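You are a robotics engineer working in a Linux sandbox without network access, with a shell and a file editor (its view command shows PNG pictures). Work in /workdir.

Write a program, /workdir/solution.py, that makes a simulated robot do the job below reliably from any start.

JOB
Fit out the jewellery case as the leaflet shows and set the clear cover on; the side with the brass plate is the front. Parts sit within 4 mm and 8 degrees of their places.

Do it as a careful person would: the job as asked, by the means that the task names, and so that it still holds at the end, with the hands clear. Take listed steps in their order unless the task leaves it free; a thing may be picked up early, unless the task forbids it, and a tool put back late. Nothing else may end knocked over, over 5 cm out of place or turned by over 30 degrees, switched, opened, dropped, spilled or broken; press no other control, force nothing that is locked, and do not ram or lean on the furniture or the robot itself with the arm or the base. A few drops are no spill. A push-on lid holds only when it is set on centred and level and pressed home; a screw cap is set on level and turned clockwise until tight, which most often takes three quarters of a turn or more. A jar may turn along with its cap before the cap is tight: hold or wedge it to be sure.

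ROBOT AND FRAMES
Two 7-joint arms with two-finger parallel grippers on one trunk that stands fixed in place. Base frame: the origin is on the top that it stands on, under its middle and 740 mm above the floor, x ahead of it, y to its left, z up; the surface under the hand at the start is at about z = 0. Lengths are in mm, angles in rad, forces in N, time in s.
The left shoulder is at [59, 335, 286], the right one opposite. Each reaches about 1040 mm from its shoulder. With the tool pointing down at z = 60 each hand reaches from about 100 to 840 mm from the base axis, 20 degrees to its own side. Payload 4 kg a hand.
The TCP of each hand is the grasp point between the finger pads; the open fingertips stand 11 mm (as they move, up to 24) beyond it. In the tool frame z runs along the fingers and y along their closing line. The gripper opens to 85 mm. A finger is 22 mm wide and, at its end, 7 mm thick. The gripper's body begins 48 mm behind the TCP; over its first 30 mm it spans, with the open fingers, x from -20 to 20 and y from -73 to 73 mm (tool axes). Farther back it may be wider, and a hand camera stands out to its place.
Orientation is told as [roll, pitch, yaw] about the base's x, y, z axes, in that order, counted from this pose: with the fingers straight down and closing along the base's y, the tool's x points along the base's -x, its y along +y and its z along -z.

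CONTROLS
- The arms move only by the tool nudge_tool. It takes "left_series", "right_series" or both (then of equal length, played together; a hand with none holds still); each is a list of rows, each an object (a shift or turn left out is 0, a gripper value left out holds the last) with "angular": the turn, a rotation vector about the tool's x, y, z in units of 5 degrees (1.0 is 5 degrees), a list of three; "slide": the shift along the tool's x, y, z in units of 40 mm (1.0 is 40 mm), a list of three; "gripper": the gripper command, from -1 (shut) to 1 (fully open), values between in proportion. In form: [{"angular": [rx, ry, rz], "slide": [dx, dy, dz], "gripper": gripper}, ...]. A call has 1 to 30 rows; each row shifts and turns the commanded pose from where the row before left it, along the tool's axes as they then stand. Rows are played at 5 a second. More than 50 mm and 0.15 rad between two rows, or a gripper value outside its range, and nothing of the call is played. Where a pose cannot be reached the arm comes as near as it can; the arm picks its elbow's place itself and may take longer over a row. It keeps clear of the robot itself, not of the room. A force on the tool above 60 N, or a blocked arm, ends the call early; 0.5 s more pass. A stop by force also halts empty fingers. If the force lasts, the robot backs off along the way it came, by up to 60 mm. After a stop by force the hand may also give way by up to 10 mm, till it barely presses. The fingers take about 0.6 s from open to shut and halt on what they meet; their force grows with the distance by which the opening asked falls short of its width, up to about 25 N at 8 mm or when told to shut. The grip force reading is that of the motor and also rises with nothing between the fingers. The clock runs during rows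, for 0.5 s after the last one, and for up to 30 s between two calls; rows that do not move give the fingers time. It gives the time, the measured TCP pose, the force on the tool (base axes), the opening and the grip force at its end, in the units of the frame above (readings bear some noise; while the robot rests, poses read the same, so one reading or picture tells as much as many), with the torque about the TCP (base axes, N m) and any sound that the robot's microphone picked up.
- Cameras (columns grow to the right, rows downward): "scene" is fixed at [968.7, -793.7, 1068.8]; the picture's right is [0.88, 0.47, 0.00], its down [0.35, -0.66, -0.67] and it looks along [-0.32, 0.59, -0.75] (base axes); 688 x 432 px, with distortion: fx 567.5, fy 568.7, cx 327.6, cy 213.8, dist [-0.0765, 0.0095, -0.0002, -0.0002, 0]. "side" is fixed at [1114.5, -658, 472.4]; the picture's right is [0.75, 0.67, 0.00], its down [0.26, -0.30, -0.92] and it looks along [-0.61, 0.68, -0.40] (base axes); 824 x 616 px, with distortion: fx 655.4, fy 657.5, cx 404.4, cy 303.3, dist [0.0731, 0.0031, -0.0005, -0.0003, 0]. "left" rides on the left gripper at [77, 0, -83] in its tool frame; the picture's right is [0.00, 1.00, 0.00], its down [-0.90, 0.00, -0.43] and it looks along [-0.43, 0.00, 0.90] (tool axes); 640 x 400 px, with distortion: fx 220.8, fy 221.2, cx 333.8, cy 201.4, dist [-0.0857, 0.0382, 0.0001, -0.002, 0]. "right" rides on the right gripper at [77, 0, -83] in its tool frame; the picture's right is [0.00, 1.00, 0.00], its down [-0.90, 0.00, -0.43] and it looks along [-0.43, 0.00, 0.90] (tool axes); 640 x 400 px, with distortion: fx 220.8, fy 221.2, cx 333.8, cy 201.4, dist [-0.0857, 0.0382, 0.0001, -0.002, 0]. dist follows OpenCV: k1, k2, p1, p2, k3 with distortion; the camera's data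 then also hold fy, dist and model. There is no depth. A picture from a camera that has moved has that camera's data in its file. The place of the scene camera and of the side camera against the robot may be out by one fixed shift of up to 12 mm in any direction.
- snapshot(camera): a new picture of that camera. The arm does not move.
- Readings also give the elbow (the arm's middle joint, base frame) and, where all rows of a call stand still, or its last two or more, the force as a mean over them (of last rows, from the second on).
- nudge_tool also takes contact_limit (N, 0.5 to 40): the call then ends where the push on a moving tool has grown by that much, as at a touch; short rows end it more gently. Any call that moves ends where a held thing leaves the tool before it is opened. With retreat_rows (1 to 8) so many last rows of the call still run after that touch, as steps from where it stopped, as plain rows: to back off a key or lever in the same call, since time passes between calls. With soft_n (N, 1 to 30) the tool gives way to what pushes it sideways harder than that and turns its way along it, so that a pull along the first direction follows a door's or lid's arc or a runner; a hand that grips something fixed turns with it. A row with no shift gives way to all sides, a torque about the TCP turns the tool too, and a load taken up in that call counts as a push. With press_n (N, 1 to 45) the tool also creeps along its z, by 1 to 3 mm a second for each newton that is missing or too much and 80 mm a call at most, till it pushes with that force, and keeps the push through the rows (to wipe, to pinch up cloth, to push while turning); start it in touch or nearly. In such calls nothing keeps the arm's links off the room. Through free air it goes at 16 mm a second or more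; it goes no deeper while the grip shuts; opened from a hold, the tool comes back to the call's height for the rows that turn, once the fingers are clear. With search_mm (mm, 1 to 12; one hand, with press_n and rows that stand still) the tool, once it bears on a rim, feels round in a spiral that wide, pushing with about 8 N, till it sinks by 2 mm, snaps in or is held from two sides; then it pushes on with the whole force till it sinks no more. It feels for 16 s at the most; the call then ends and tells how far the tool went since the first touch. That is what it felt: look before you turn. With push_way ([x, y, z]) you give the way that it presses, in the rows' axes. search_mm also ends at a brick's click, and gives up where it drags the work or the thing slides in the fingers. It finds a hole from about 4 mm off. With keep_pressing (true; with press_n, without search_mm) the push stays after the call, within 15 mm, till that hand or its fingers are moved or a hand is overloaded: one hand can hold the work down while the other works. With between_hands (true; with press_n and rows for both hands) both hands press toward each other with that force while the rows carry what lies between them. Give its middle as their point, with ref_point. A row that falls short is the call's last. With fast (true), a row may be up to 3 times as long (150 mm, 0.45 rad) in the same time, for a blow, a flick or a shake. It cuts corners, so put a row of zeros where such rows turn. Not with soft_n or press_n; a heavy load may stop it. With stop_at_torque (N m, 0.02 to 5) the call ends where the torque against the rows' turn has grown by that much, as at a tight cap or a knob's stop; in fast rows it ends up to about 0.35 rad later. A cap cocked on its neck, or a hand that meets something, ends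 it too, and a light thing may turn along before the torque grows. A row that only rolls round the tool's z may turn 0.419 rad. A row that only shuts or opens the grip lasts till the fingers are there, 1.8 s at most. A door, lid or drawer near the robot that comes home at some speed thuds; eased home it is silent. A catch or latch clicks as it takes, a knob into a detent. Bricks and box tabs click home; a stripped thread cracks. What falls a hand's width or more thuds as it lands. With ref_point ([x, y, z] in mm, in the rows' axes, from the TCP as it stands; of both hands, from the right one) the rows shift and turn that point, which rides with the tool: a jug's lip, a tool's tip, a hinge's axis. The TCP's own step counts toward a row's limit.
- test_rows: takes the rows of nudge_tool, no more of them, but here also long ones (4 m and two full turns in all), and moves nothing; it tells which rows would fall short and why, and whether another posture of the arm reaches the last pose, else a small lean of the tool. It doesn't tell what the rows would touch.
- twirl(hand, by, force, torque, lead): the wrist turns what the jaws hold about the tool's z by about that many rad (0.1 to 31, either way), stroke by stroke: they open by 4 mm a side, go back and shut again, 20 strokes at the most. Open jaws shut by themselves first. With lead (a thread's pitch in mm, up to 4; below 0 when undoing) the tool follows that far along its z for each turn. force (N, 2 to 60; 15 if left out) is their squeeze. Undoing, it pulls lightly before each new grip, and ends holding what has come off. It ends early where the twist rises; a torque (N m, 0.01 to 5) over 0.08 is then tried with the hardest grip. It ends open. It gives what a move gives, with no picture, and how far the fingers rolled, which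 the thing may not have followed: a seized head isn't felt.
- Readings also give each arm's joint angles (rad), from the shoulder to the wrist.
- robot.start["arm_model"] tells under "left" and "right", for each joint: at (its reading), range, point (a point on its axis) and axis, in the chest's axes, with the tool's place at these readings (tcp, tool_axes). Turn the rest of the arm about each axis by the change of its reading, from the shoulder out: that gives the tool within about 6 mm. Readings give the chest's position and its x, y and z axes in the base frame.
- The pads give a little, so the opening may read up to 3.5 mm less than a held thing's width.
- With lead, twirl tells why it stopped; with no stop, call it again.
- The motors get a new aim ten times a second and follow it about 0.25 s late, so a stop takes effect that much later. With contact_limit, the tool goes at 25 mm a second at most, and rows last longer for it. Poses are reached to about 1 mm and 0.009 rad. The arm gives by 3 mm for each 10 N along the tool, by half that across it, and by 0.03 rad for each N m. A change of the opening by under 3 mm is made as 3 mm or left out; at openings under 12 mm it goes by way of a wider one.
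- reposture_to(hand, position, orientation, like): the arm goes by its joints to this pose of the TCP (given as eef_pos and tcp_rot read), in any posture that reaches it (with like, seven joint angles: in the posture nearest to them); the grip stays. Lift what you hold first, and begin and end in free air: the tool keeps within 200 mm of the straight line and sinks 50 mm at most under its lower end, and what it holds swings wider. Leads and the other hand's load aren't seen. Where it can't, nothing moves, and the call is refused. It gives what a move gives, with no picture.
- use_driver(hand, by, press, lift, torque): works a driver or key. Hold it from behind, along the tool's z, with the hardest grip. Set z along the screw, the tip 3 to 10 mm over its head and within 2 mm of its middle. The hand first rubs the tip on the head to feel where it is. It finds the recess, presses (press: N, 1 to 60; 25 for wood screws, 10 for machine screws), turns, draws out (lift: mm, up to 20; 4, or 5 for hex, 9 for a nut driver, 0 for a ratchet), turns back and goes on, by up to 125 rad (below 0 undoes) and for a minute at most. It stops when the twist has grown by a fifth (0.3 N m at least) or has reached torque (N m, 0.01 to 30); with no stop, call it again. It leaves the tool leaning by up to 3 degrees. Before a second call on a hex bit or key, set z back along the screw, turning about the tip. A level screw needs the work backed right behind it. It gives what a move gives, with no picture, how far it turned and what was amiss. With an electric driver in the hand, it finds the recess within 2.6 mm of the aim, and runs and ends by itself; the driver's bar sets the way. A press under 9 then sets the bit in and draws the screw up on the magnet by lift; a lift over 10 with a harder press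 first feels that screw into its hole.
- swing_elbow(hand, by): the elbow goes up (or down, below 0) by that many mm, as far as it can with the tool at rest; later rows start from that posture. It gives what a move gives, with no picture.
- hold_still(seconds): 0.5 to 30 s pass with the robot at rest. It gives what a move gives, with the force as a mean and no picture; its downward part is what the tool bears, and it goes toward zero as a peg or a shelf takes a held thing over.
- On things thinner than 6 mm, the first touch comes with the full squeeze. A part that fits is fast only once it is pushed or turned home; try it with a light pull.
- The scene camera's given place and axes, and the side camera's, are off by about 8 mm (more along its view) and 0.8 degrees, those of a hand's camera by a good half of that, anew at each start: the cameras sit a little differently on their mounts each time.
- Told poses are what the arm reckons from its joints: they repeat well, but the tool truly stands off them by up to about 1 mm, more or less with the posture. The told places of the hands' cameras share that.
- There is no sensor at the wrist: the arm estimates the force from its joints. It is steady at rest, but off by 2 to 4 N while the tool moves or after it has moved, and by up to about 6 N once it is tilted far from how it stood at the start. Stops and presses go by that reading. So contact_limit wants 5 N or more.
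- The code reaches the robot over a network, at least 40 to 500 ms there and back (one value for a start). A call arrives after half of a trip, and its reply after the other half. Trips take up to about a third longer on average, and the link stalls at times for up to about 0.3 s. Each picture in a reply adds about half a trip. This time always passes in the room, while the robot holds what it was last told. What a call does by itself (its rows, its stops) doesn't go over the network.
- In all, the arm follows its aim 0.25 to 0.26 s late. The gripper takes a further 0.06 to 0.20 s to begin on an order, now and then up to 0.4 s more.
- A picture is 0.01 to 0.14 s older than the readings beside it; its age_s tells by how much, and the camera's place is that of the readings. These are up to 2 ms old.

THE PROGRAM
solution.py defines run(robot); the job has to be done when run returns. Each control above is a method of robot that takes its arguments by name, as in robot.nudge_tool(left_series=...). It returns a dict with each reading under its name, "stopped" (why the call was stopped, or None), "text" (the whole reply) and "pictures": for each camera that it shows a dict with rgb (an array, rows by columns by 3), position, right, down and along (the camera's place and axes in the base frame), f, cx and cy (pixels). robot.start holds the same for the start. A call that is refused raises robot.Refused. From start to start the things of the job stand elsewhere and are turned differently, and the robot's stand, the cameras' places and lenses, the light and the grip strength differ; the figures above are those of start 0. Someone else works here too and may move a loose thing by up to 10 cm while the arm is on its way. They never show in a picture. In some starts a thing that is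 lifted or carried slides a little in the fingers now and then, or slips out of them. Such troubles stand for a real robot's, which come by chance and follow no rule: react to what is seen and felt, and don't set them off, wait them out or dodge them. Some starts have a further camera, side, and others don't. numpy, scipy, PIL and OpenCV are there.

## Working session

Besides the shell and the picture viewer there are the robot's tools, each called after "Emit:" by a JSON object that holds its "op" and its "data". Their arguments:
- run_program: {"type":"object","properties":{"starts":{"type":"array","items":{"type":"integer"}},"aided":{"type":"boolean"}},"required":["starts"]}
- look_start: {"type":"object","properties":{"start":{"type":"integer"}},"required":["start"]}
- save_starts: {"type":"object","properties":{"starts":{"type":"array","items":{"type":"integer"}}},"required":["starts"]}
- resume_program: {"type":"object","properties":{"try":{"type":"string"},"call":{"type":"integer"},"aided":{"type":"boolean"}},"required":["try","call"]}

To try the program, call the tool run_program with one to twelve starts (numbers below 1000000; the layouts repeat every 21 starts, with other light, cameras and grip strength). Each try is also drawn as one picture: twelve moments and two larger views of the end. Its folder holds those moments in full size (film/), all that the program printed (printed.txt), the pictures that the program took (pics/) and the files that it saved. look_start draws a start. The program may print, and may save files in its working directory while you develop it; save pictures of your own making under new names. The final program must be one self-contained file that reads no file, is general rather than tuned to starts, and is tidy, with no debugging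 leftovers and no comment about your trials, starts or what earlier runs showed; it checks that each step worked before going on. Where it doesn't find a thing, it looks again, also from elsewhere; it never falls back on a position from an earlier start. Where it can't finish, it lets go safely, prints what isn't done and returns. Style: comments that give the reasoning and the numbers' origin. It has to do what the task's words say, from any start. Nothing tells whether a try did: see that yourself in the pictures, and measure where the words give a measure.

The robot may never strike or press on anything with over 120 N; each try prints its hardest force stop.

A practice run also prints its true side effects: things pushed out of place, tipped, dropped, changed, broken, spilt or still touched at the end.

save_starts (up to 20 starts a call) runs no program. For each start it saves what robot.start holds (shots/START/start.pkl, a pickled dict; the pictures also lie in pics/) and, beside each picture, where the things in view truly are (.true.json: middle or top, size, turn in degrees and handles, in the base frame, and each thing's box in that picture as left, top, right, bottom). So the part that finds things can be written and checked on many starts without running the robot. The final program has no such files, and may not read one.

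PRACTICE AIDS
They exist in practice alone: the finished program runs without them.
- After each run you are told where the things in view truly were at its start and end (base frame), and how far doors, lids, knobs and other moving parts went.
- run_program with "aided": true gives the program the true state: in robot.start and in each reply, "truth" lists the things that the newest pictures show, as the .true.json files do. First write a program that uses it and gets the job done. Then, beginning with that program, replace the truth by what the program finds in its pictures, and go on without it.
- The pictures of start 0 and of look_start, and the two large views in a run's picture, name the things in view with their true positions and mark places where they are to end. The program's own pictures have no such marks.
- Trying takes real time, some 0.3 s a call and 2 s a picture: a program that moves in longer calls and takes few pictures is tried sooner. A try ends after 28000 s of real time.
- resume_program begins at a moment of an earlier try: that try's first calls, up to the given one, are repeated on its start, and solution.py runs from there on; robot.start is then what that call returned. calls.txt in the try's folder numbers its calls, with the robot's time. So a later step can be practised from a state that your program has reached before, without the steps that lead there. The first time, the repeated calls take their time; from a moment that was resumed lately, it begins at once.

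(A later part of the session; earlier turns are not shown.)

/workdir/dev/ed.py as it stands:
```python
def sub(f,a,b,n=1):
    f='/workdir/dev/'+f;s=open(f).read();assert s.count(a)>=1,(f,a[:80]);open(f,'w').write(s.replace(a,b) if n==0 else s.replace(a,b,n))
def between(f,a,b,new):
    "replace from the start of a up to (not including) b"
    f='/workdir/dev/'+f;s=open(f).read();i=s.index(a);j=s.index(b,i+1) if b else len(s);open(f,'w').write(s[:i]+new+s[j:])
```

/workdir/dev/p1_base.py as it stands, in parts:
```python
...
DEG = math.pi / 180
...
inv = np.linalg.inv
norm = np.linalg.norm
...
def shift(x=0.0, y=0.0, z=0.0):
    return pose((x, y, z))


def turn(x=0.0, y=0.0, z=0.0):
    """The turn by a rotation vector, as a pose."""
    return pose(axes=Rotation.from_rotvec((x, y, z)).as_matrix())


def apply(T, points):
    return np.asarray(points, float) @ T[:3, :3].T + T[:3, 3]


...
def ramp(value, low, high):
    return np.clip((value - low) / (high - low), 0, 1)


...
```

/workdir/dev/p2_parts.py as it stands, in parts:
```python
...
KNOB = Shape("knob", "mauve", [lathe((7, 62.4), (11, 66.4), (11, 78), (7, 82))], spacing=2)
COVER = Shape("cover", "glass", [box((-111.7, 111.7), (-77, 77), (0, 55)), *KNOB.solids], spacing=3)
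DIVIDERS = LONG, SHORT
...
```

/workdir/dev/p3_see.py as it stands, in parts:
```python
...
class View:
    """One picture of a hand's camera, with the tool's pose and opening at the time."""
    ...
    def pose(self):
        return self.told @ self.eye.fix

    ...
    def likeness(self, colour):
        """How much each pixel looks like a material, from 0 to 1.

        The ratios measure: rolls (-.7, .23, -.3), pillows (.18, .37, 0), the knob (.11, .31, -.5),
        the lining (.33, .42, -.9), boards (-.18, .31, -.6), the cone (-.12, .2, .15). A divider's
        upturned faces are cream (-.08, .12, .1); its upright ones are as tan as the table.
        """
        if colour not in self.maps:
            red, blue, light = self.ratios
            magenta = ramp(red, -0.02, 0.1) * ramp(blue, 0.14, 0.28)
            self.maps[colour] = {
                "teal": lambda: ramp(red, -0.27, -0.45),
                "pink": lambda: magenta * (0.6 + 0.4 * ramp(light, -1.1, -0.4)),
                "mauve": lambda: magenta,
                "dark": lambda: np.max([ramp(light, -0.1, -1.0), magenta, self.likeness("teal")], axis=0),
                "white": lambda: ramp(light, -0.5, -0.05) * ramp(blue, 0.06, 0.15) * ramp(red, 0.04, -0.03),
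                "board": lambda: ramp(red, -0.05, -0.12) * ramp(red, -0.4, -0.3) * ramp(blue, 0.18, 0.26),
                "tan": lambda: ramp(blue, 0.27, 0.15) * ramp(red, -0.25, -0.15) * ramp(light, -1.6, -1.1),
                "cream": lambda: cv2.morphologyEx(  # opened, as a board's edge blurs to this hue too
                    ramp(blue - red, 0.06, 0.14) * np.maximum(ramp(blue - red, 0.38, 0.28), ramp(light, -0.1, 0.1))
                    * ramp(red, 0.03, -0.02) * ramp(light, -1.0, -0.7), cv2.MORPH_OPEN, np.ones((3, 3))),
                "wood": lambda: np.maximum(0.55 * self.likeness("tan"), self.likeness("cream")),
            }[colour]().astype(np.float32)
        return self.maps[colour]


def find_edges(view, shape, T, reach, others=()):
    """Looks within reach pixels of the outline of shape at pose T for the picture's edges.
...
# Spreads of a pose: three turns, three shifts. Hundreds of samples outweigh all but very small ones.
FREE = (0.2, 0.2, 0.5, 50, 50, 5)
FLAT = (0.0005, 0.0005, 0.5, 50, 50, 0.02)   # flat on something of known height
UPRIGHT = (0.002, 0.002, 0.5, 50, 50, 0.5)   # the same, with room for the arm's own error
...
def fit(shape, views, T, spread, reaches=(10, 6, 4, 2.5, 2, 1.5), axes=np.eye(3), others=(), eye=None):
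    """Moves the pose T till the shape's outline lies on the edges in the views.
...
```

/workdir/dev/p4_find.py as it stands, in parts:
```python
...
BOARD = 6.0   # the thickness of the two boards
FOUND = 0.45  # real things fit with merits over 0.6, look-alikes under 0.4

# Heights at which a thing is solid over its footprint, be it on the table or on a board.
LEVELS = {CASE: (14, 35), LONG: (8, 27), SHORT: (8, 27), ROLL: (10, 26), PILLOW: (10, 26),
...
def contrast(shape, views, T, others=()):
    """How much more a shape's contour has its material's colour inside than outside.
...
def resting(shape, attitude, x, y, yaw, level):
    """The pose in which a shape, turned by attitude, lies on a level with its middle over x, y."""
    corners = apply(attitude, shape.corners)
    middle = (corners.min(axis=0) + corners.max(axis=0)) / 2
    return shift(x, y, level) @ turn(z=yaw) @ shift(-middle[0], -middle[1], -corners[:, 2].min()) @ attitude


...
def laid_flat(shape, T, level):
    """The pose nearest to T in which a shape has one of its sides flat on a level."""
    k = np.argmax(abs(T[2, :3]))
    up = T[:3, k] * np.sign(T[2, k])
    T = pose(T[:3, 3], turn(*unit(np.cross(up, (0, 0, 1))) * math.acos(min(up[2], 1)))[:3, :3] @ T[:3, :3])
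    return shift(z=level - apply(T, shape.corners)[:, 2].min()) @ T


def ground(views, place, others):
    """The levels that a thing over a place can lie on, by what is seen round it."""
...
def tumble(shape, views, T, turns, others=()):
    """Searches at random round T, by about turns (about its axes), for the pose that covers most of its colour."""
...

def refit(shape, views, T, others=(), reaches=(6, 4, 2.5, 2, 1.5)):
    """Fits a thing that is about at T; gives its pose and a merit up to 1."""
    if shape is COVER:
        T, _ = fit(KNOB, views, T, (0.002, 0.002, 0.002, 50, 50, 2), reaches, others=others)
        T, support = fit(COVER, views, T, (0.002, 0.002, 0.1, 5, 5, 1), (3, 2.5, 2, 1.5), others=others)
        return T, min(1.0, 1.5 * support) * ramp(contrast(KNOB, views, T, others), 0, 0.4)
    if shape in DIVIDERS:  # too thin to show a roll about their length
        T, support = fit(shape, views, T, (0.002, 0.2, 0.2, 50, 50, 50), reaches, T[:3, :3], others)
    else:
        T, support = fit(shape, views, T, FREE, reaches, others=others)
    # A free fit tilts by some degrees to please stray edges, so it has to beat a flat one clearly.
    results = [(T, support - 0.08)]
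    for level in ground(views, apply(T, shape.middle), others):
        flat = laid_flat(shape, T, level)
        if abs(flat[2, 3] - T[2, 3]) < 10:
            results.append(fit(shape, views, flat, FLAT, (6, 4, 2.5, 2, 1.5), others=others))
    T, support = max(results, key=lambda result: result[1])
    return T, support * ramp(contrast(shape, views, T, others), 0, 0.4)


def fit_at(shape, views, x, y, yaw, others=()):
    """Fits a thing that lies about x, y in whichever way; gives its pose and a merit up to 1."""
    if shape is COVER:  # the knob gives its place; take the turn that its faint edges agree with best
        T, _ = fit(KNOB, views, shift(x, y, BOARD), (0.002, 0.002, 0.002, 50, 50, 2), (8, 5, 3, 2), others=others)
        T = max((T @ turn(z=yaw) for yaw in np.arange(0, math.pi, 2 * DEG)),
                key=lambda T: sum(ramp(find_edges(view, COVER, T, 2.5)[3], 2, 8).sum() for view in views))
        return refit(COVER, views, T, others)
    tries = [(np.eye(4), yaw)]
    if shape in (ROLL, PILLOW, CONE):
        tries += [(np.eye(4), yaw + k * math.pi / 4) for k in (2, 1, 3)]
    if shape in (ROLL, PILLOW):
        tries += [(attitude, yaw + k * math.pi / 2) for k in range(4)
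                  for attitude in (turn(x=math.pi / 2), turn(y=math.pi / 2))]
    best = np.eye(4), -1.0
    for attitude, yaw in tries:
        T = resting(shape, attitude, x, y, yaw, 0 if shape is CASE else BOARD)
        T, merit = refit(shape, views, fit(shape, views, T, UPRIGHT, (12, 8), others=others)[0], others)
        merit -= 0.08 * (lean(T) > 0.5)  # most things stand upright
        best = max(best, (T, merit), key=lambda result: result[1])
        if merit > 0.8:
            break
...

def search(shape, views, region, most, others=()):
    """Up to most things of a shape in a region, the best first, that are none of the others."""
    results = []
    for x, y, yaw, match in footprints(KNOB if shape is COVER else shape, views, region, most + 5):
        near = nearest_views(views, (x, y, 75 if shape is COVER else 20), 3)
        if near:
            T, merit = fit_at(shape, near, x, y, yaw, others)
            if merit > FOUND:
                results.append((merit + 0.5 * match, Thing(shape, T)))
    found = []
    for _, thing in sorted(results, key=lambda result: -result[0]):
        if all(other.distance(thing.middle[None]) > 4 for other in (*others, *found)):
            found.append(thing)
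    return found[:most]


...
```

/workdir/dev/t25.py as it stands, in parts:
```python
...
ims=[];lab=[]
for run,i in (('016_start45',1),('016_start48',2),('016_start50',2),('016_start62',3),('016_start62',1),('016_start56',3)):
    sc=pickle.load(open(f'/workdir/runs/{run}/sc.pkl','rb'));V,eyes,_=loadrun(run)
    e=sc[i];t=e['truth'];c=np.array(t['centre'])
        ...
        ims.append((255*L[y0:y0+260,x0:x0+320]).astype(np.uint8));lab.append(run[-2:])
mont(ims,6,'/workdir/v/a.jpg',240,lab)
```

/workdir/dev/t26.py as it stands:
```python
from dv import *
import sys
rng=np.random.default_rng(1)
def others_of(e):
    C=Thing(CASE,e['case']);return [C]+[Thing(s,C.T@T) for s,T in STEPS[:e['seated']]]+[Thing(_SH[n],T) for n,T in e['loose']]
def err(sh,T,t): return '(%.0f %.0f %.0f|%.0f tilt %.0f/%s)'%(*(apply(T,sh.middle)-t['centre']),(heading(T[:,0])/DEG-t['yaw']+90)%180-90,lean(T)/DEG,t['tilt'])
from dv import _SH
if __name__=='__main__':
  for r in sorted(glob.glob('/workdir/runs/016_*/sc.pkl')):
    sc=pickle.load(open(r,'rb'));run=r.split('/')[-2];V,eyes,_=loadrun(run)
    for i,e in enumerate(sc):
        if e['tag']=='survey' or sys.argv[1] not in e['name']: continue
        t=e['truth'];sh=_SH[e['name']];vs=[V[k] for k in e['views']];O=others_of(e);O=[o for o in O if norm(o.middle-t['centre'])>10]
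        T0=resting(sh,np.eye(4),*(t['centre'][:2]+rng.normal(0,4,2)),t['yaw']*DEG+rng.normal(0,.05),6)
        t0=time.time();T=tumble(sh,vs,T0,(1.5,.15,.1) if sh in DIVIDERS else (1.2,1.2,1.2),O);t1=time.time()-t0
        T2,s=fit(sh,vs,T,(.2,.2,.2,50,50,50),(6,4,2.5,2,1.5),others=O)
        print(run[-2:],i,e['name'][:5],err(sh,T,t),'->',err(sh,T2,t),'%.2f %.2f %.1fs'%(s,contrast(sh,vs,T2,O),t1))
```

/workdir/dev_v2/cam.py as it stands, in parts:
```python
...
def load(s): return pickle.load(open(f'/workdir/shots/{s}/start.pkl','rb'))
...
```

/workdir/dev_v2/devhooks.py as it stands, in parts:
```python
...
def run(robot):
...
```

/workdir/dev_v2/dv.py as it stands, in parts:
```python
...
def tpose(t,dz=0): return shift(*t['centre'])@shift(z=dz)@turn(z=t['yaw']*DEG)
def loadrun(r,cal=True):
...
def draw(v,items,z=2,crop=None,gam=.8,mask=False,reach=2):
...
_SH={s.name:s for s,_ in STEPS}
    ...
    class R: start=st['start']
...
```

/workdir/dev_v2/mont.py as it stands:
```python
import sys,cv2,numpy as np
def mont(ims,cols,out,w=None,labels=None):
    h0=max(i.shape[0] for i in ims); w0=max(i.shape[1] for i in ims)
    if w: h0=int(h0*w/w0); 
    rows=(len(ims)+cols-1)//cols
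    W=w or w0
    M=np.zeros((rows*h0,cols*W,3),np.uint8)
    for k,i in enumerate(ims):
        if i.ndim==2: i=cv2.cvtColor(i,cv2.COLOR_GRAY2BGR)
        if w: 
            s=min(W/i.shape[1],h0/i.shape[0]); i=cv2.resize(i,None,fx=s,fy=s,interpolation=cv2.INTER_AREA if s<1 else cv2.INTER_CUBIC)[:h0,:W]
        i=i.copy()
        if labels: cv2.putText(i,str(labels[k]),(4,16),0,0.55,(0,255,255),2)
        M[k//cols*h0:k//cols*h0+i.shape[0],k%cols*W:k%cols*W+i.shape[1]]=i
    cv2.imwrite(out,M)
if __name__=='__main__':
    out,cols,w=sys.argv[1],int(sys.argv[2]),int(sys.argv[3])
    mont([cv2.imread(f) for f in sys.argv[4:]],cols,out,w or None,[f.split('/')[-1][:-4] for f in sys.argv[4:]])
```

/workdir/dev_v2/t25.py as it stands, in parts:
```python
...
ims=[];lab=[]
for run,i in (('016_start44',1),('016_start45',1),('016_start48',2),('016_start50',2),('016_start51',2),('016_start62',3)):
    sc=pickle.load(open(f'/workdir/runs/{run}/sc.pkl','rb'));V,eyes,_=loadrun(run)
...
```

```bash
cd /workdir/dev; cat > t27.py <<'E'
from t26 import *
from dv import _SH
FL=[pose(axes=m) for m in Rotation.create_group('O').as_matrix().round() if tuple(m[:,0])>tuple(-m[:,0])]
ims=[];lab=[]
for r in sorted(glob.glob('/workdir/runs/016_*/sc.pkl')):
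    sc=pickle.load(open(r,'rb'));run=r.split('/')[-2];V,eyes,_=loadrun(run)
    for i,e in enumerate(sc):
        if e['tag']=='survey' or not any(a in e['name'] for a in sys.argv[1:]): continue
        t=e['truth'];sh=_SH[e['name']];vs=[V[k] for k in e['views']];O=others_of(e);O=[o for o in O if norm(o.middle-t['centre'])>20]
        T0=resting(sh,np.eye(4),*(t['centre'][:2]+rng.normal(0,4,2)),t['yaw']*DEG+rng.normal(0,.5),6)
        t0=time.time();T=tumble(sh,vs,T0,(1.2,1.2,1.2),O);R=[]
        for f in FL:
            T2,s=fit(sh,vs,T@shift(*sh.middle)@f@shift(*-sh.middle),(.2,.2,.2,50,50,50),(8,6,4,2.5,2,1.5),others=O);R.append((s,contrast(sh,vs,T2,O),T2))
        R.sort(key=lambda x:-x[0]-x[1]);b=R[0];o=next(x for x in R if x[2][:3,2]@b[2][:3,2]<.8)
        print(run[-2:],i,e['name'][-4:],err(sh,T,t),'->',err(sh,b[2],t),'%.2f %.2f | %.2f %.2f  %.1fs'%(*b[:2],*o[:2],time.time()-t0))
E
python3 t27.py roll pillow
```

```text
44 0 roll (1 -0 -1|-6 tilt 158/13) -> (1 -0 1|0 tilt 13/13) 0.84 0.66 | 0.61 0.55  0.9s
44 2 roll (-0 -2 1|-9 tilt 142/0) -> (0 -0 -0|-1 tilt 3/0) 0.69 0.75 | 0.65 0.56  0.9s
44 3 llow (-0 0 -2|-3 tilt 151/0) -> (-1 1 -1|0 tilt 1/0) 0.86 0.80 | 0.34 0.45  0.9s
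44 5 roll (2 -3 -0|4 tilt 154/84) -> (0 -0 -0|-0 tilt 83/84) 0.90 0.81 | 0.51 0.68  0.8s
45 0 roll (3 2 1|-0 tilt 158/90) -> (2 1 -0|1 tilt 90/90) 0.90 0.74 | 0.41 0.63  0.8s
45 4 roll (3 0 0|-4 tilt 167/90) -> (2 -0 0|-0 tilt 89/90) 0.80 0.84 | 0.61 0.78  0.8s
45 5 llow (1 -1 -3|-6 tilt 142/48) -> (-0 -1 0|-0 tilt 49/48) 0.81 0.85 | 0.52 0.58  0.9s
45 7 roll (1 -0 1|0 tilt 156/90) -> (0 -2 1|-0 tilt 89/90) 0.78 0.74 | 0.36 0.65  0.8s
46 0 roll (-0 0 -0|-7 tilt 29/14) -> (-0 1 -0|-0 tilt 13/14) 0.90 0.71 | 0.51 0.58  0.8s
46 1 roll (1 -1 -2|-5 tilt 98/77) -> (-2 2 1|-1 tilt 77/77) 0.77 0.68 | 0.53 0.70  1.3s
46 3 llow (2 1 -1|21 tilt 83/90) -> (0 0 -0|-71 tilt 90/90) 0.81 0.70 | 0.51 0.53  0.9s
46 4 roll (-2 1 -1|-7 tilt 165/14) -> (0 1 0|-1 tilt 13/14) 0.85 0.72 | 0.54 0.57  0.9s
48 0 roll (0 -1 0|-10 tilt 152/11) -> (1 -0 1|1 tilt 12/11) 0.89 0.58 | 0.66 0.38  0.8s
48 1 llow (-1 -1 -0|-8 tilt 107/12) -> (-1 -1 -0|-1 tilt 11/12) 0.75 0.79 | 0.58 0.56  0.9s
48 5 roll (-1 -1 -2|1 tilt 138/17) -> (-0 -1 0|1 tilt 19/17) 0.60 0.60 | 0.50 0.44  0.9s
48 6 llow (-0 -1 -1|-16 tilt 96/90) -> (-1 -1 -1|-51 tilt 90/90) 0.84 0.80 | 0.61 0.54  1.0s
48 8 roll (2 -1 0|-3 tilt 169/90) -> (1 -1 -0|-0 tilt 91/90) 0.73 0.84 | 0.54 0.79  0.9s
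49 0 roll (0 -1 2|-10 tilt 144/90) -> (-2 -2 3|-6 tilt 82/90) 0.42 0.66 | 0.37 0.66  0.8s
50 0 llow (-1 2 2|24 tilt 71/9) -> (0 -0 -1|0 tilt 9/9) 0.80 0.83 | 0.41 0.38  0.9s
50 3 roll (-2 1 -0|4 tilt 158/0) -> (-1 1 1|0 tilt 1/0) 0.83 0.74 | 0.47 0.53  0.9s
50 4 llow (1 1 -0|13 tilt 80/0) -> (1 0 -0|0 tilt 1/0) 0.84 0.83 | 0.59 0.58  1.1s
50 6 roll (2 -0 2|3 tilt 160/90) -> (-0 1 1|3 tilt 86/90) 0.61 0.73 | 0.56 0.64  1.0s
51 3 roll (1 -0 0|-11 tilt 140/0) -> (2 2 1|-0 tilt 70/0) 0.51 0.52 | 0.44 0.51  0.9s
51 4 llow (-1 2 -0|28 tilt 82/0) -> (-0 1 -1|-0 tilt 1/0) 0.84 0.82 | 0.59 0.58  0.9s
51 6 roll (2 5 2|25 tilt 100/90) -> (0 1 -1|-21 tilt 89/90) 0.70 0.47 | 0.36 0.38  0.9s
53 0 roll (-1 1 -1|-12 tilt 132/9) -> (-1 -0 1|1 tilt 15/9) 0.61 0.66 | 0.58 0.46  0.8s
54 0 roll (1 1 -1|2 tilt 154/90) -> (0 1 -0|0 tilt 89/90) 0.83 0.70 | 0.41 0.64  0.8s
56 0 roll (-0 -3 1|9 tilt 142/14) -> (-1 -1 1|-0 tilt 14/14) 0.78 0.58 | 0.52 0.38  0.9s
56 4 roll (0 -3 -1|-13 tilt 139/0) -> (-0 -3 0|-0 tilt 19/0) 0.68 0.75 | 0.62 0.55  0.9s
56 5 llow (-0 0 -1|-1 tilt 22/16) -> (0 0 -1|-1 tilt 16/16) 0.86 0.79 | 0.64 0.59  1.0s
56 7 roll (-2 -2 -0|-7 tilt 137/0) -> (-2 -2 0|-3 tilt 9/0) 0.54 0.58 | 0.39 0.52  0.8s
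59 0 roll (0 -2 -0|6 tilt 156/14) -> (0 -1 -0|0 tilt 17/14) 0.72 0.74 | 0.46 0.46  0.8s
62 0 llow (-2 -1 1|-6 tilt 107/12) -> (-1 -0 -0|-1 tilt 11/12) 0.81 0.77 | 0.54 0.56  0.8s
62 4 roll (-0 -2 1|-4 tilt 17/0) -> (0 -0 0|-1 tilt 0/0) 0.76 0.72 | 0.42 0.60  0.9s
62 5 llow (0 -2 1|13 tilt 111/104) -> (-0 -1 0|-1 tilt 104/104) 0.85 0.81 | 0.56 0.54  1.1s
62 7 roll (-0 -2 1|-10 tilt 139/0) -> (-0 0 0|-1 tilt 5/0) 0.71 0.81 | 0.50 0.53  0.9s
```

```bash
cd /workdir/dev; cat > t28.py <<'E'
from t26 import *
from dv import _SH
ims=[]
for run,i in (('016_start56',7),('016_start51',3),('016_start49',0)):
    e=pickle.load(open(f'/workdir/runs/{run}/sc.pkl','rb'))[i];V,eyes,_=loadrun(run)
    t=e['truth'];sh=_SH[e['name']];vs=[V[k] for k in e['views']];O=others_of(e);O=[o for o in O if norm(o.middle-t['centre'])>20]
    T=tumble(sh,vs,tpose(t),(1.2,1.2,1.2),O)
    for v in vs:
        ims.append(draw(v,[(sh,T)],3,(110,110)))
    for v in vs:
        w=View.__new__(View);w.__dict__.update(v.__dict__);w.rgb=np.repeat(255*v.likeness('teal')[...,None],3,2);ims.append(draw(w,[(sh,tpose(t))],3,(110,110)))
mont(ims,6,'/workdir/v/a.jpg',260)
E
python3 t28.py
```

```text
(no output)
```

View /workdir/v/a.jpg

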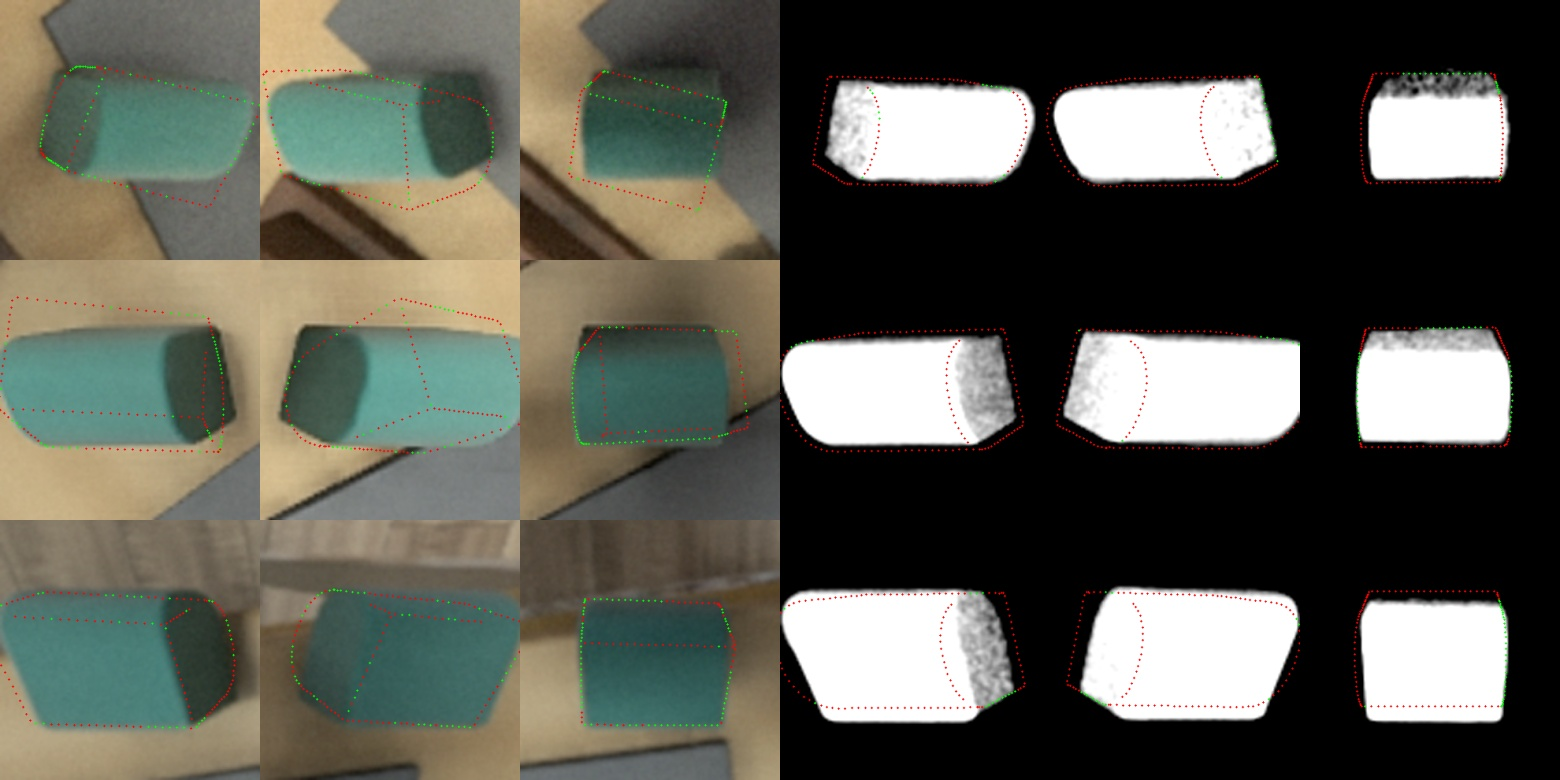

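```bash
cd /workdir/dev; python3 - <<'E'
from ed import *
sub('p3_see.py','"teal": lambda: ramp(red, -0.27, -0.45),','"teal": lambda: ramp(red + 0.6 * blue, -0.11, -0.28),')
E
python3 t28.py; python3 t27.py roll | cut -c1-120
```

```text
44 0 roll (1 1 -3|4 tilt 165/13) -> (1 -0 1|0 tilt 13/13) 0.84 0.76 | 0.64 0.57  0.9s
44 2 roll (-1 -2 -0|-4 tilt 16/0) -> (1 -0 -0|-0 tilt 1/0) 0.80 0.81 | 0.59 0.70  0.9s
44 5 roll (3 -2 -0|1 tilt 160/84) -> (0 -0 -0|-1 tilt 83/84) 0.91 0.85 | 0.59 0.68  0.8s
45 0 roll (-1 3 4|-7 tilt 26/90) -> (2 1 -1|1 tilt 76/90) 0.65 0.70 | 0.52 0.67  0.8s
45 4 roll (3 1 -0|-3 tilt 164/90) -> (2 -0 0|-0 tilt 89/90) 0.79 0.89 | 0.59 0.78  0.9s
45 7 roll (0 -2 -1|1 tilt 159/90) -> (0 -2 1|-0 tilt 89/90) 0.86 0.79 | 0.54 0.69  0.8s
46 0 roll (1 -0 2|-5 tilt 30/14) -> (-0 1 -0|-0 tilt 13/14) 0.89 0.82 | 0.54 0.64  0.8s
46 1 roll (-2 1 -2|-8 tilt 126/77) -> (-2 2 1|-3 tilt 79/77) 0.64 0.77 | 0.59 0.71  1.2s
46 4 roll (-1 -1 -2|-0 tilt 139/14) -> (-0 1 0|-1 tilt 18/14) 0.77 0.86 | 0.57 0.67  0.8s
48 0 roll (0 0 -2|5 tilt 163/11) -> (1 -0 1|1 tilt 12/11) 0.89 0.74 | 0.60 0.56  0.8s
48 5 roll (1 -1 1|-9 tilt 135/17) -> (-1 -0 -0|-1 tilt 24/17) 0.60 0.63 | 0.49 0.55  0.9s
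48 8 roll (3 0 -0|-2 tilt 161/90) -> (1 -1 -0|-0 tilt 91/90) 0.73 0.94 | 0.55 0.82  0.8s
49 0 roll (2 0 1|0 tilt 157/90) -> (0 -1 -0|0 tilt 92/90) 0.80 0.78 | 0.38 0.66  0.7s
50 3 roll (0 1 -0|-5 tilt 16/0) -> (-1 1 0|0 tilt 1/0) 0.83 0.86 | 0.60 0.69  0.7s
50 6 roll (3 -1 2|3 tilt 160/90) -> (-1 0 1|0 tilt 89/90) 0.80 0.84 | 0.54 0.74  0.9s
51 3 roll (1 -1 -2|-6 tilt 18/0) -> (0 1 0|0 tilt 1/0) 0.81 0.82 | 0.58 0.68  0.9s
51 6 roll (2 5 2|10 tilt 101/90) -> (0 2 -0|-6 tilt 86/90) 0.46 0.33 | 0.35 0.39  0.9s
53 0 roll (-2 -1 -1|-4 tilt 138/9) -> (-1 -1 1|1 tilt 18/9) 0.59 0.76 | 0.55 0.53  0.8s
54 0 roll (0 0 -1|1 tilt 159/90) -> (0 1 -0|0 tilt 91/90) 0.87 0.79 | 0.38 0.65  0.8s
56 0 roll (0 -2 -0|3 tilt 151/14) -> (-1 -1 1|-1 tilt 15/14) 0.77 0.74 | 0.49 0.58  0.9s
56 4 roll (-2 -1 -1|-1 tilt 179/0) -> (-0 -2 0|-0 tilt 0/0) 0.79 0.86 | 0.61 0.70  0.9s
56 7 roll (-2 -2 1|-10 tilt 137/0) -> (-2 -1 0|0 tilt 13/0) 0.63 0.78 | 0.64 0.59  0.8s
59 0 roll (0 0 -4|5 tilt 168/14) -> (0 -1 0|1 tilt 13/14) 0.81 0.75 | 0.58 0.50  0.8s
62 4 roll (1 0 -0|0 tilt 177/0) -> (0 -0 0|-1 tilt 0/0) 0.76 0.83 | 0.56 0.68  0.9s
62 7 roll (0 -1 0|-4 tilt 10/0) -> (0 0 0|-1 tilt 1/0) 0.76 0.85 | 0.56 0.71  0.9s
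```

View /workdir/v/a.jpg

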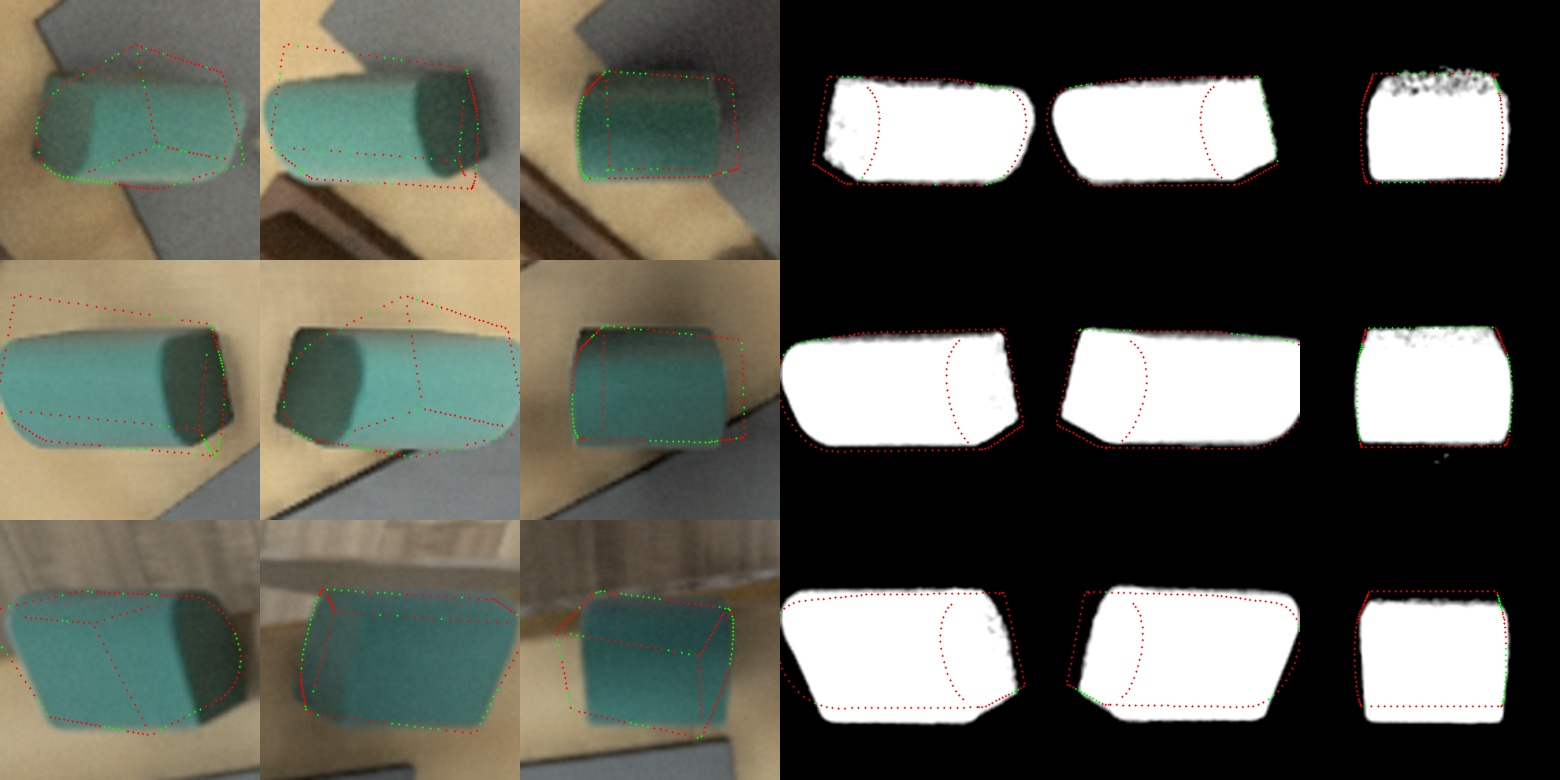

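```bash
cd /workdir/dev; python3 - <<'E'
from ed import *
between('p4_find.py','def refit(','def search(','''def refit(shape, views, T, others=(), reaches=(6, 4, 2.5, 2, 1.5)):
    """Fits a thing that is about at T; gives its pose and a merit up to 1."""
    if shape is COVER:
        T, _ = fit(KNOB, views, T, (0.002, 0.002, 0.002, 50, 50, 2), reaches, others=others)
        T, support = fit(COVER, views, T, (0.002, 0.002, 0.1, 5, 5, 1), (3, 2.5, 2, 1.5), others=others)
        return T, min(1.0, 1.5 * support) * ramp(contrast(KNOB, views, T, others), 0, 0.4)
    T, support = fit(shape, views, T, FREE, reaches, others=others)
    # A free fit tilts by some degrees to please stray edges, so it has to beat a flat one clearly.
    results = [(T, support - 0.08)]
    for level in ground(views, apply(T, shape.middle), others):
        flat = laid_flat(shape, T, level)
        if abs(flat[2, 3] - T[2, 3]) < 10:
            results.append(fit(shape, views, flat, FLAT, (6, 4, 2.5, 2, 1.5), others=others))
    T, support = max(results, key=lambda result: result[1])
    return T, support * ramp(contrast(shape, views, T, others), 0, 0.3 if shape in DIVIDERS else 0.75)


def fit_upright(shape, views, x, y, yaw, others=()):
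    """Fits a thing that stands about x, y on a board; gives its pose and a merit up to 1."""
    if shape is COVER:  # the knob gives its place; take the turn that its faint edges agree with best
        T, _ = fit(KNOB, views, shift(x, y, BOARD), (0.002, 0.002, 0.002, 50, 50, 2), (8, 5, 3, 2), others=others)
        T = max((T @ turn(z=yaw) for yaw in np.arange(0, math.pi, 2 * DEG)),
                key=lambda T: sum(ramp(find_edges(view, COVER, T, 2.5)[3], 2, 8).sum() for view in views))
        return refit(COVER, views, T, others)
    best = np.eye(4), -1.0
    for k in (0,) if shape in DIVIDERS else (0, 2, 1, 3):
        T = resting(shape, np.eye(4), x, y, yaw + k * math.pi / 4, BOARD)
        result = refit(shape, views, fit(shape, views, T, UPRIGHT, (12, 8), others=others)[0], others)
        best = max(best, result, key=lambda result: result[1])
        if best[1] > SURE:
            break
    return best


def fit_fallen(shape, views, T, others=()):
    """Fits a thing that lies about at T, turned in whichever way; gives its pose and a merit up to 1."""
    if shape in DIVIDERS:
        turns, flips = (1.5, 0.15, 0.1), [turn(x=k * math.pi / 2) for k in range(4)]
    else:
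        turns, flips = 1.2, [pose(axes=axes) for axes in Rotation.create_group("O").as_matrix().round()
                             if tuple(axes[:, 0]) > tuple(-axes[:, 0])]
    # Colour gives the place and the rough lie; edges tell which of the like-shaped sides is which.
    middle, best = shift(*shape.middle), (tumble(shape, views, T, turns, others), -1.0)
    for _ in range(2):
        fits = [fit(shape, views, best[0] @ middle @ flip @ inv(middle), FREE, (9, 7, 4, 2.5, 2), others=others)
                for flip in flips]
        fits.sort(key=lambda result: -result[1] - contrast(shape, views, result[0], others))
        best = max(best, *(refit(shape, views, T, others) for T, _ in fits[:3]), key=lambda result: result[1])
    return best


''')
sub('p4_find.py','FOUND = 0.45  # real things fit with merits over 0.6, look-alikes under 0.4\n','FOUND = 0.45  # real things fit with merits over 0.6, look-alikes under 0.4\nSURE = 0.7    # a part fitted with the wrong side up stays under this\n')
sub('p3_see.py','FREE = (0.2, 0.2, 0.5, 50, 50, 5)','FREE = (0.3, 0.3, 0.5, 50, 50, 20)')
E
cat > t29.py <<'E'
from t26 import *
from dv import _SH
for r in sorted(glob.glob('/workdir/runs/016_*/sc.pkl')):
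    sc=pickle.load(open(r,'rb'));run=r.split('/')[-2];V,eyes,_=loadrun(run)
    for i,e in enumerate(sc):
        if e['tag']=='survey' or not any(a in e['name'] for a in sys.argv[1:]): continue
        t=e['truth'];sh=_SH[e['name']];vs=[V[k] for k in e['views']];O=others_of(e);O=[o for o in O if norm(o.middle-t['centre'])>10]
        x,y=t['centre'][:2]+rng.normal(0,3,2);yaw=t['yaw']*DEG+rng.normal(0,.04 if sh in DIVIDERS else .4)
        t0=time.time();A,a=fit_upright(sh,vs,x,y,yaw,O);B,b=fit_fallen(sh,vs,resting(sh,np.eye(4),x,y,yaw,6),O)
        print(run[-2:],i,e['name'][-6:],'%.2f'%a,err(sh,A,t),'%.2f'%b,err(sh,B,t),'%.0fs'%(time.time()-t0))
E
python3 t29.py roll pillow cone divider | sed 's/tilt //g'
```

```text
44 0 g roll 0.77 (1 -0 1|0 13/13) 0.77 (1 -0 1|0 13/13) 2s
44 1 ivider 0.28 (-2 2 2|-0 3/96) 0.87 (-0 2 0|-0 96/96) 2s
44 2 g roll 0.75 (1 -0 -1|0 0/0) 0.75 (1 -0 -1|0 0/0) 2s
44 3 pillow 0.86 (-1 1 -1|0 0/0) 0.86 (-1 1 -1|0 0/0) 2s
44 4 g cone 0.72 (1 0 1|0 0/0) 0.72 (1 0 1|0 0/0) 2s
44 5 g roll 0.49 (0 2 -0|-3 11/84) 0.83 (0 -0 -0|-1 83/84) 2s
45 0 g roll 0.35 (-1 2 4|1 16/90) 0.83 (2 1 -0|1 90/90) 2s
45 1 ivider 0.09 (-4 7 12|0 0/95) 0.85 (0 -1 -0|0 95/95) 2s
45 2 ivider 0.09 (-1 -9 9|1 0/107) 0.45 (0 -1 0|0 107/107) 2s
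45 3 ivider 0.07 (-1 4 10|3 0/106) 0.07 (-0 -2 -2|4 5/106) 2s
45 4 g roll 0.33 (-1 3 3|-2 0/90) 0.78 (2 -0 0|1 90/90) 2s
45 5 pillow 0.20 (-3 3 -10|7 0/48) 0.72 (-0 -1 -0|-0 49/48) 2s
45 6 g cone 0.69 (1 1 0|-0 0/0) 0.69 (1 1 0|-0 0/0) 2s
45 7 g roll 0.31 (-3 0 4|-3 0/90) 0.84 (0 -2 0|-0 90/90) 2s
46 0 g roll 0.81 (-0 1 -0|-0 13/14) 0.82 (-0 1 -0|-0 13/14) 2s
46 1 g roll 0.18 (2 1 -16|-62 12/77) 0.54 (-3 2 0|-3 80/77) 3s
46 2 g cone 0.18 (3 -4 -30|89 0/14) 0.53 (2 -1 1|-0 14/14) 4s
46 3 pillow 0.20 (-3 0 -5|-2 0/90) 0.70 (0 0 -1|-79 90/90) 2s
46 4 g roll 0.78 (-0 1 0|-1 13/14) 0.68 (-0 1 0|-1 19/14) 2s
48 0 g roll 0.80 (1 -0 0|1 12/11) 0.80 (1 -0 0|1 12/11) 2s
48 1 pillow 0.68 (-1 -1 -0|-1 11/12) 0.68 (-1 -1 -0|-1 11/12) 2s
48 2 ivider 0.28 (-0 -4 -31|1 0/14) 0.86 (-1 -1 -0|-0 14/14) 2s
48 3 ivider 0.97 (-1 -2 0|0 0/0) 0.97 (-1 -2 0|0 0/0) 2s
48 4 ivider 0.91 (-0 -1 0|0 0/0) 0.20 (18 -25 -7|-0 70/0) 2s
48 5 g roll 0.62 (1 -0 0|-0 17/17) 0.61 (1 -0 0|-0 18/17) 2s
48 6 pillow 0.19 (3 1 -5|2 0/90) 0.84 (-1 -1 -1|30 90/90) 2s
48 7 g cone 0.53 (1 -1 -1|0 0/0) 0.37 (1 3 -37|-0 170/0) 2s
48 8 g roll 0.44 (-1 -0 4|2 18/90) 0.76 (1 -1 -0|-0 90/90) 2s
49 0 g roll 0.37 (-2 -0 5|0 19/90) 0.75 (1 -1 -0|0 90/90) 2s
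50 0 pillow 0.72 (0 -0 -1|0 9/9) 0.72 (0 -0 -1|0 9/9) 2s
50 1 ivider 0.16 (2 -2 5|-0 0/64) 0.79 (2 0 0|-0 65/64) 2s
50 2 ivider 0.27 (1 0 2|-1 16/99) 0.84 (1 -0 1|-0 99/99) 2s
50 3 g roll 0.75 (-1 1 1|0 1/0) 0.75 (-1 1 1|0 1/0) 2s
50 4 pillow 0.84 (1 0 -1|0 0/0) 0.84 (1 0 -1|0 0/0) 2s
50 5 g cone 0.51 (-0 1 1|-0 0/0) 0.09 (-10 20 -31|22 66/0) 2s
50 6 g roll 0.32 (1 1 3|-7 0/90) 0.74 (-1 0 0|0 90/90) 3s
51 0 ivider 0.24 (8 2 10|-0 0/90) 0.85 (0 1 -0|-0 90/90) 2s
51 1 ivider 0.94 (1 1 0|-0 0/0) 0.94 (1 1 0|-0 0/0) 2s
51 2 ivider 0.13 (-1 -6 10|-0 0/90) 0.97 (0 1 -0|-0 90/90) 2s
51 3 g roll 0.81 (1 1 -1|0 0/0) 0.81 (0 1 -1|0 0/0) 2s
51 4 pillow 0.86 (-0 1 -1|0 0/0) 0.87 (-0 1 -1|-0 0/0) 2s
51 5 g cone 0.61 (-1 1 1|0 0/0) 0.61 (-1 1 1|0 0/0) 2s
51 6 g roll 0.11 (-0 6 -4|-48 0/90) 0.56 (-0 0 -1|-26 90/90) 2s
53 0 g roll 0.71 (0 -0 1|1 8/9) 0.72 (0 -0 1|1 8/9) 2s
54 0 g roll 0.30 (-0 0 3|8 0/90) 0.87 (0 1 0|0 90/90) 2s
56 0 g roll 0.62 (-1 -1 0|-2 14/14) 0.68 (-1 -1 1|-1 15/14) 2s
56 1 ivider 0.96 (-0 -0 0|-0 0/0) 0.89 (-0 4 0|-0 180/0) 2s
56 2 ivider 0.97 (-0 -0 0|0 0/0) 0.97 (-0 -0 0|0 0/0) 2s
56 3 ivider 0.89 (0 1 0|-0 0/0) 0.36 (-1 13 -16|-2 90/0) 2s
56 4 g roll 0.72 (-0 -2 0|-0 0/0) 0.72 (-1 -2 -1|-1 0/0) 2s
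56 5 pillow 0.78 (0 0 -1|-1 16/16) 0.78 (0 0 -1|-1 16/16) 2s
56 6 g cone 0.71 (-1 -1 1|-0 0/0) 0.71 (-1 -1 1|-0 0/0) 2s
56 7 g roll 0.71 (-1 -2 0|0 1/0) 0.71 (-1 -2 0|0 1/0) 2s
59 0 g roll 0.71 (0 -1 -0|1 14/14) 0.74 (0 -1 0|0 13/14) 2s
62 0 pillow 0.73 (-1 -0 0|-1 11/12) 0.73 (-1 -0 0|-1 11/12) 2s
62 1 ivider 0.35 (4 1 5|0 13/90) 0.88 (-0 -0 0|0 90/90) 2s
62 2 ivider 0.87 (-0 -1 -0|-0 0/0) 0.83 (-12 -20 -4|0 119/0) 2s
62 3 ivider 0.12 (1 -8 16|-0 0/90) 0.96 (-1 -1 0|0 90/90) 2s
62 4 g roll 0.69 (0 -0 0|-1 0/0) 0.68 (0 -0 0|-1 0/0) 2s
62 5 pillow 0.28 (-1 -3 -1|-0 1/104) 0.77 (-0 -1 0|-1 104/104) 3s
62 6 g cone 0.53 (0 0 1|-0 0/0) 0.53 (0 0 1|-0 0/0) 2s
62 7 g roll 0.68 (0 0 0|-1 1/0) 0.68 (0 0 0|-1 1/0) 2s
```

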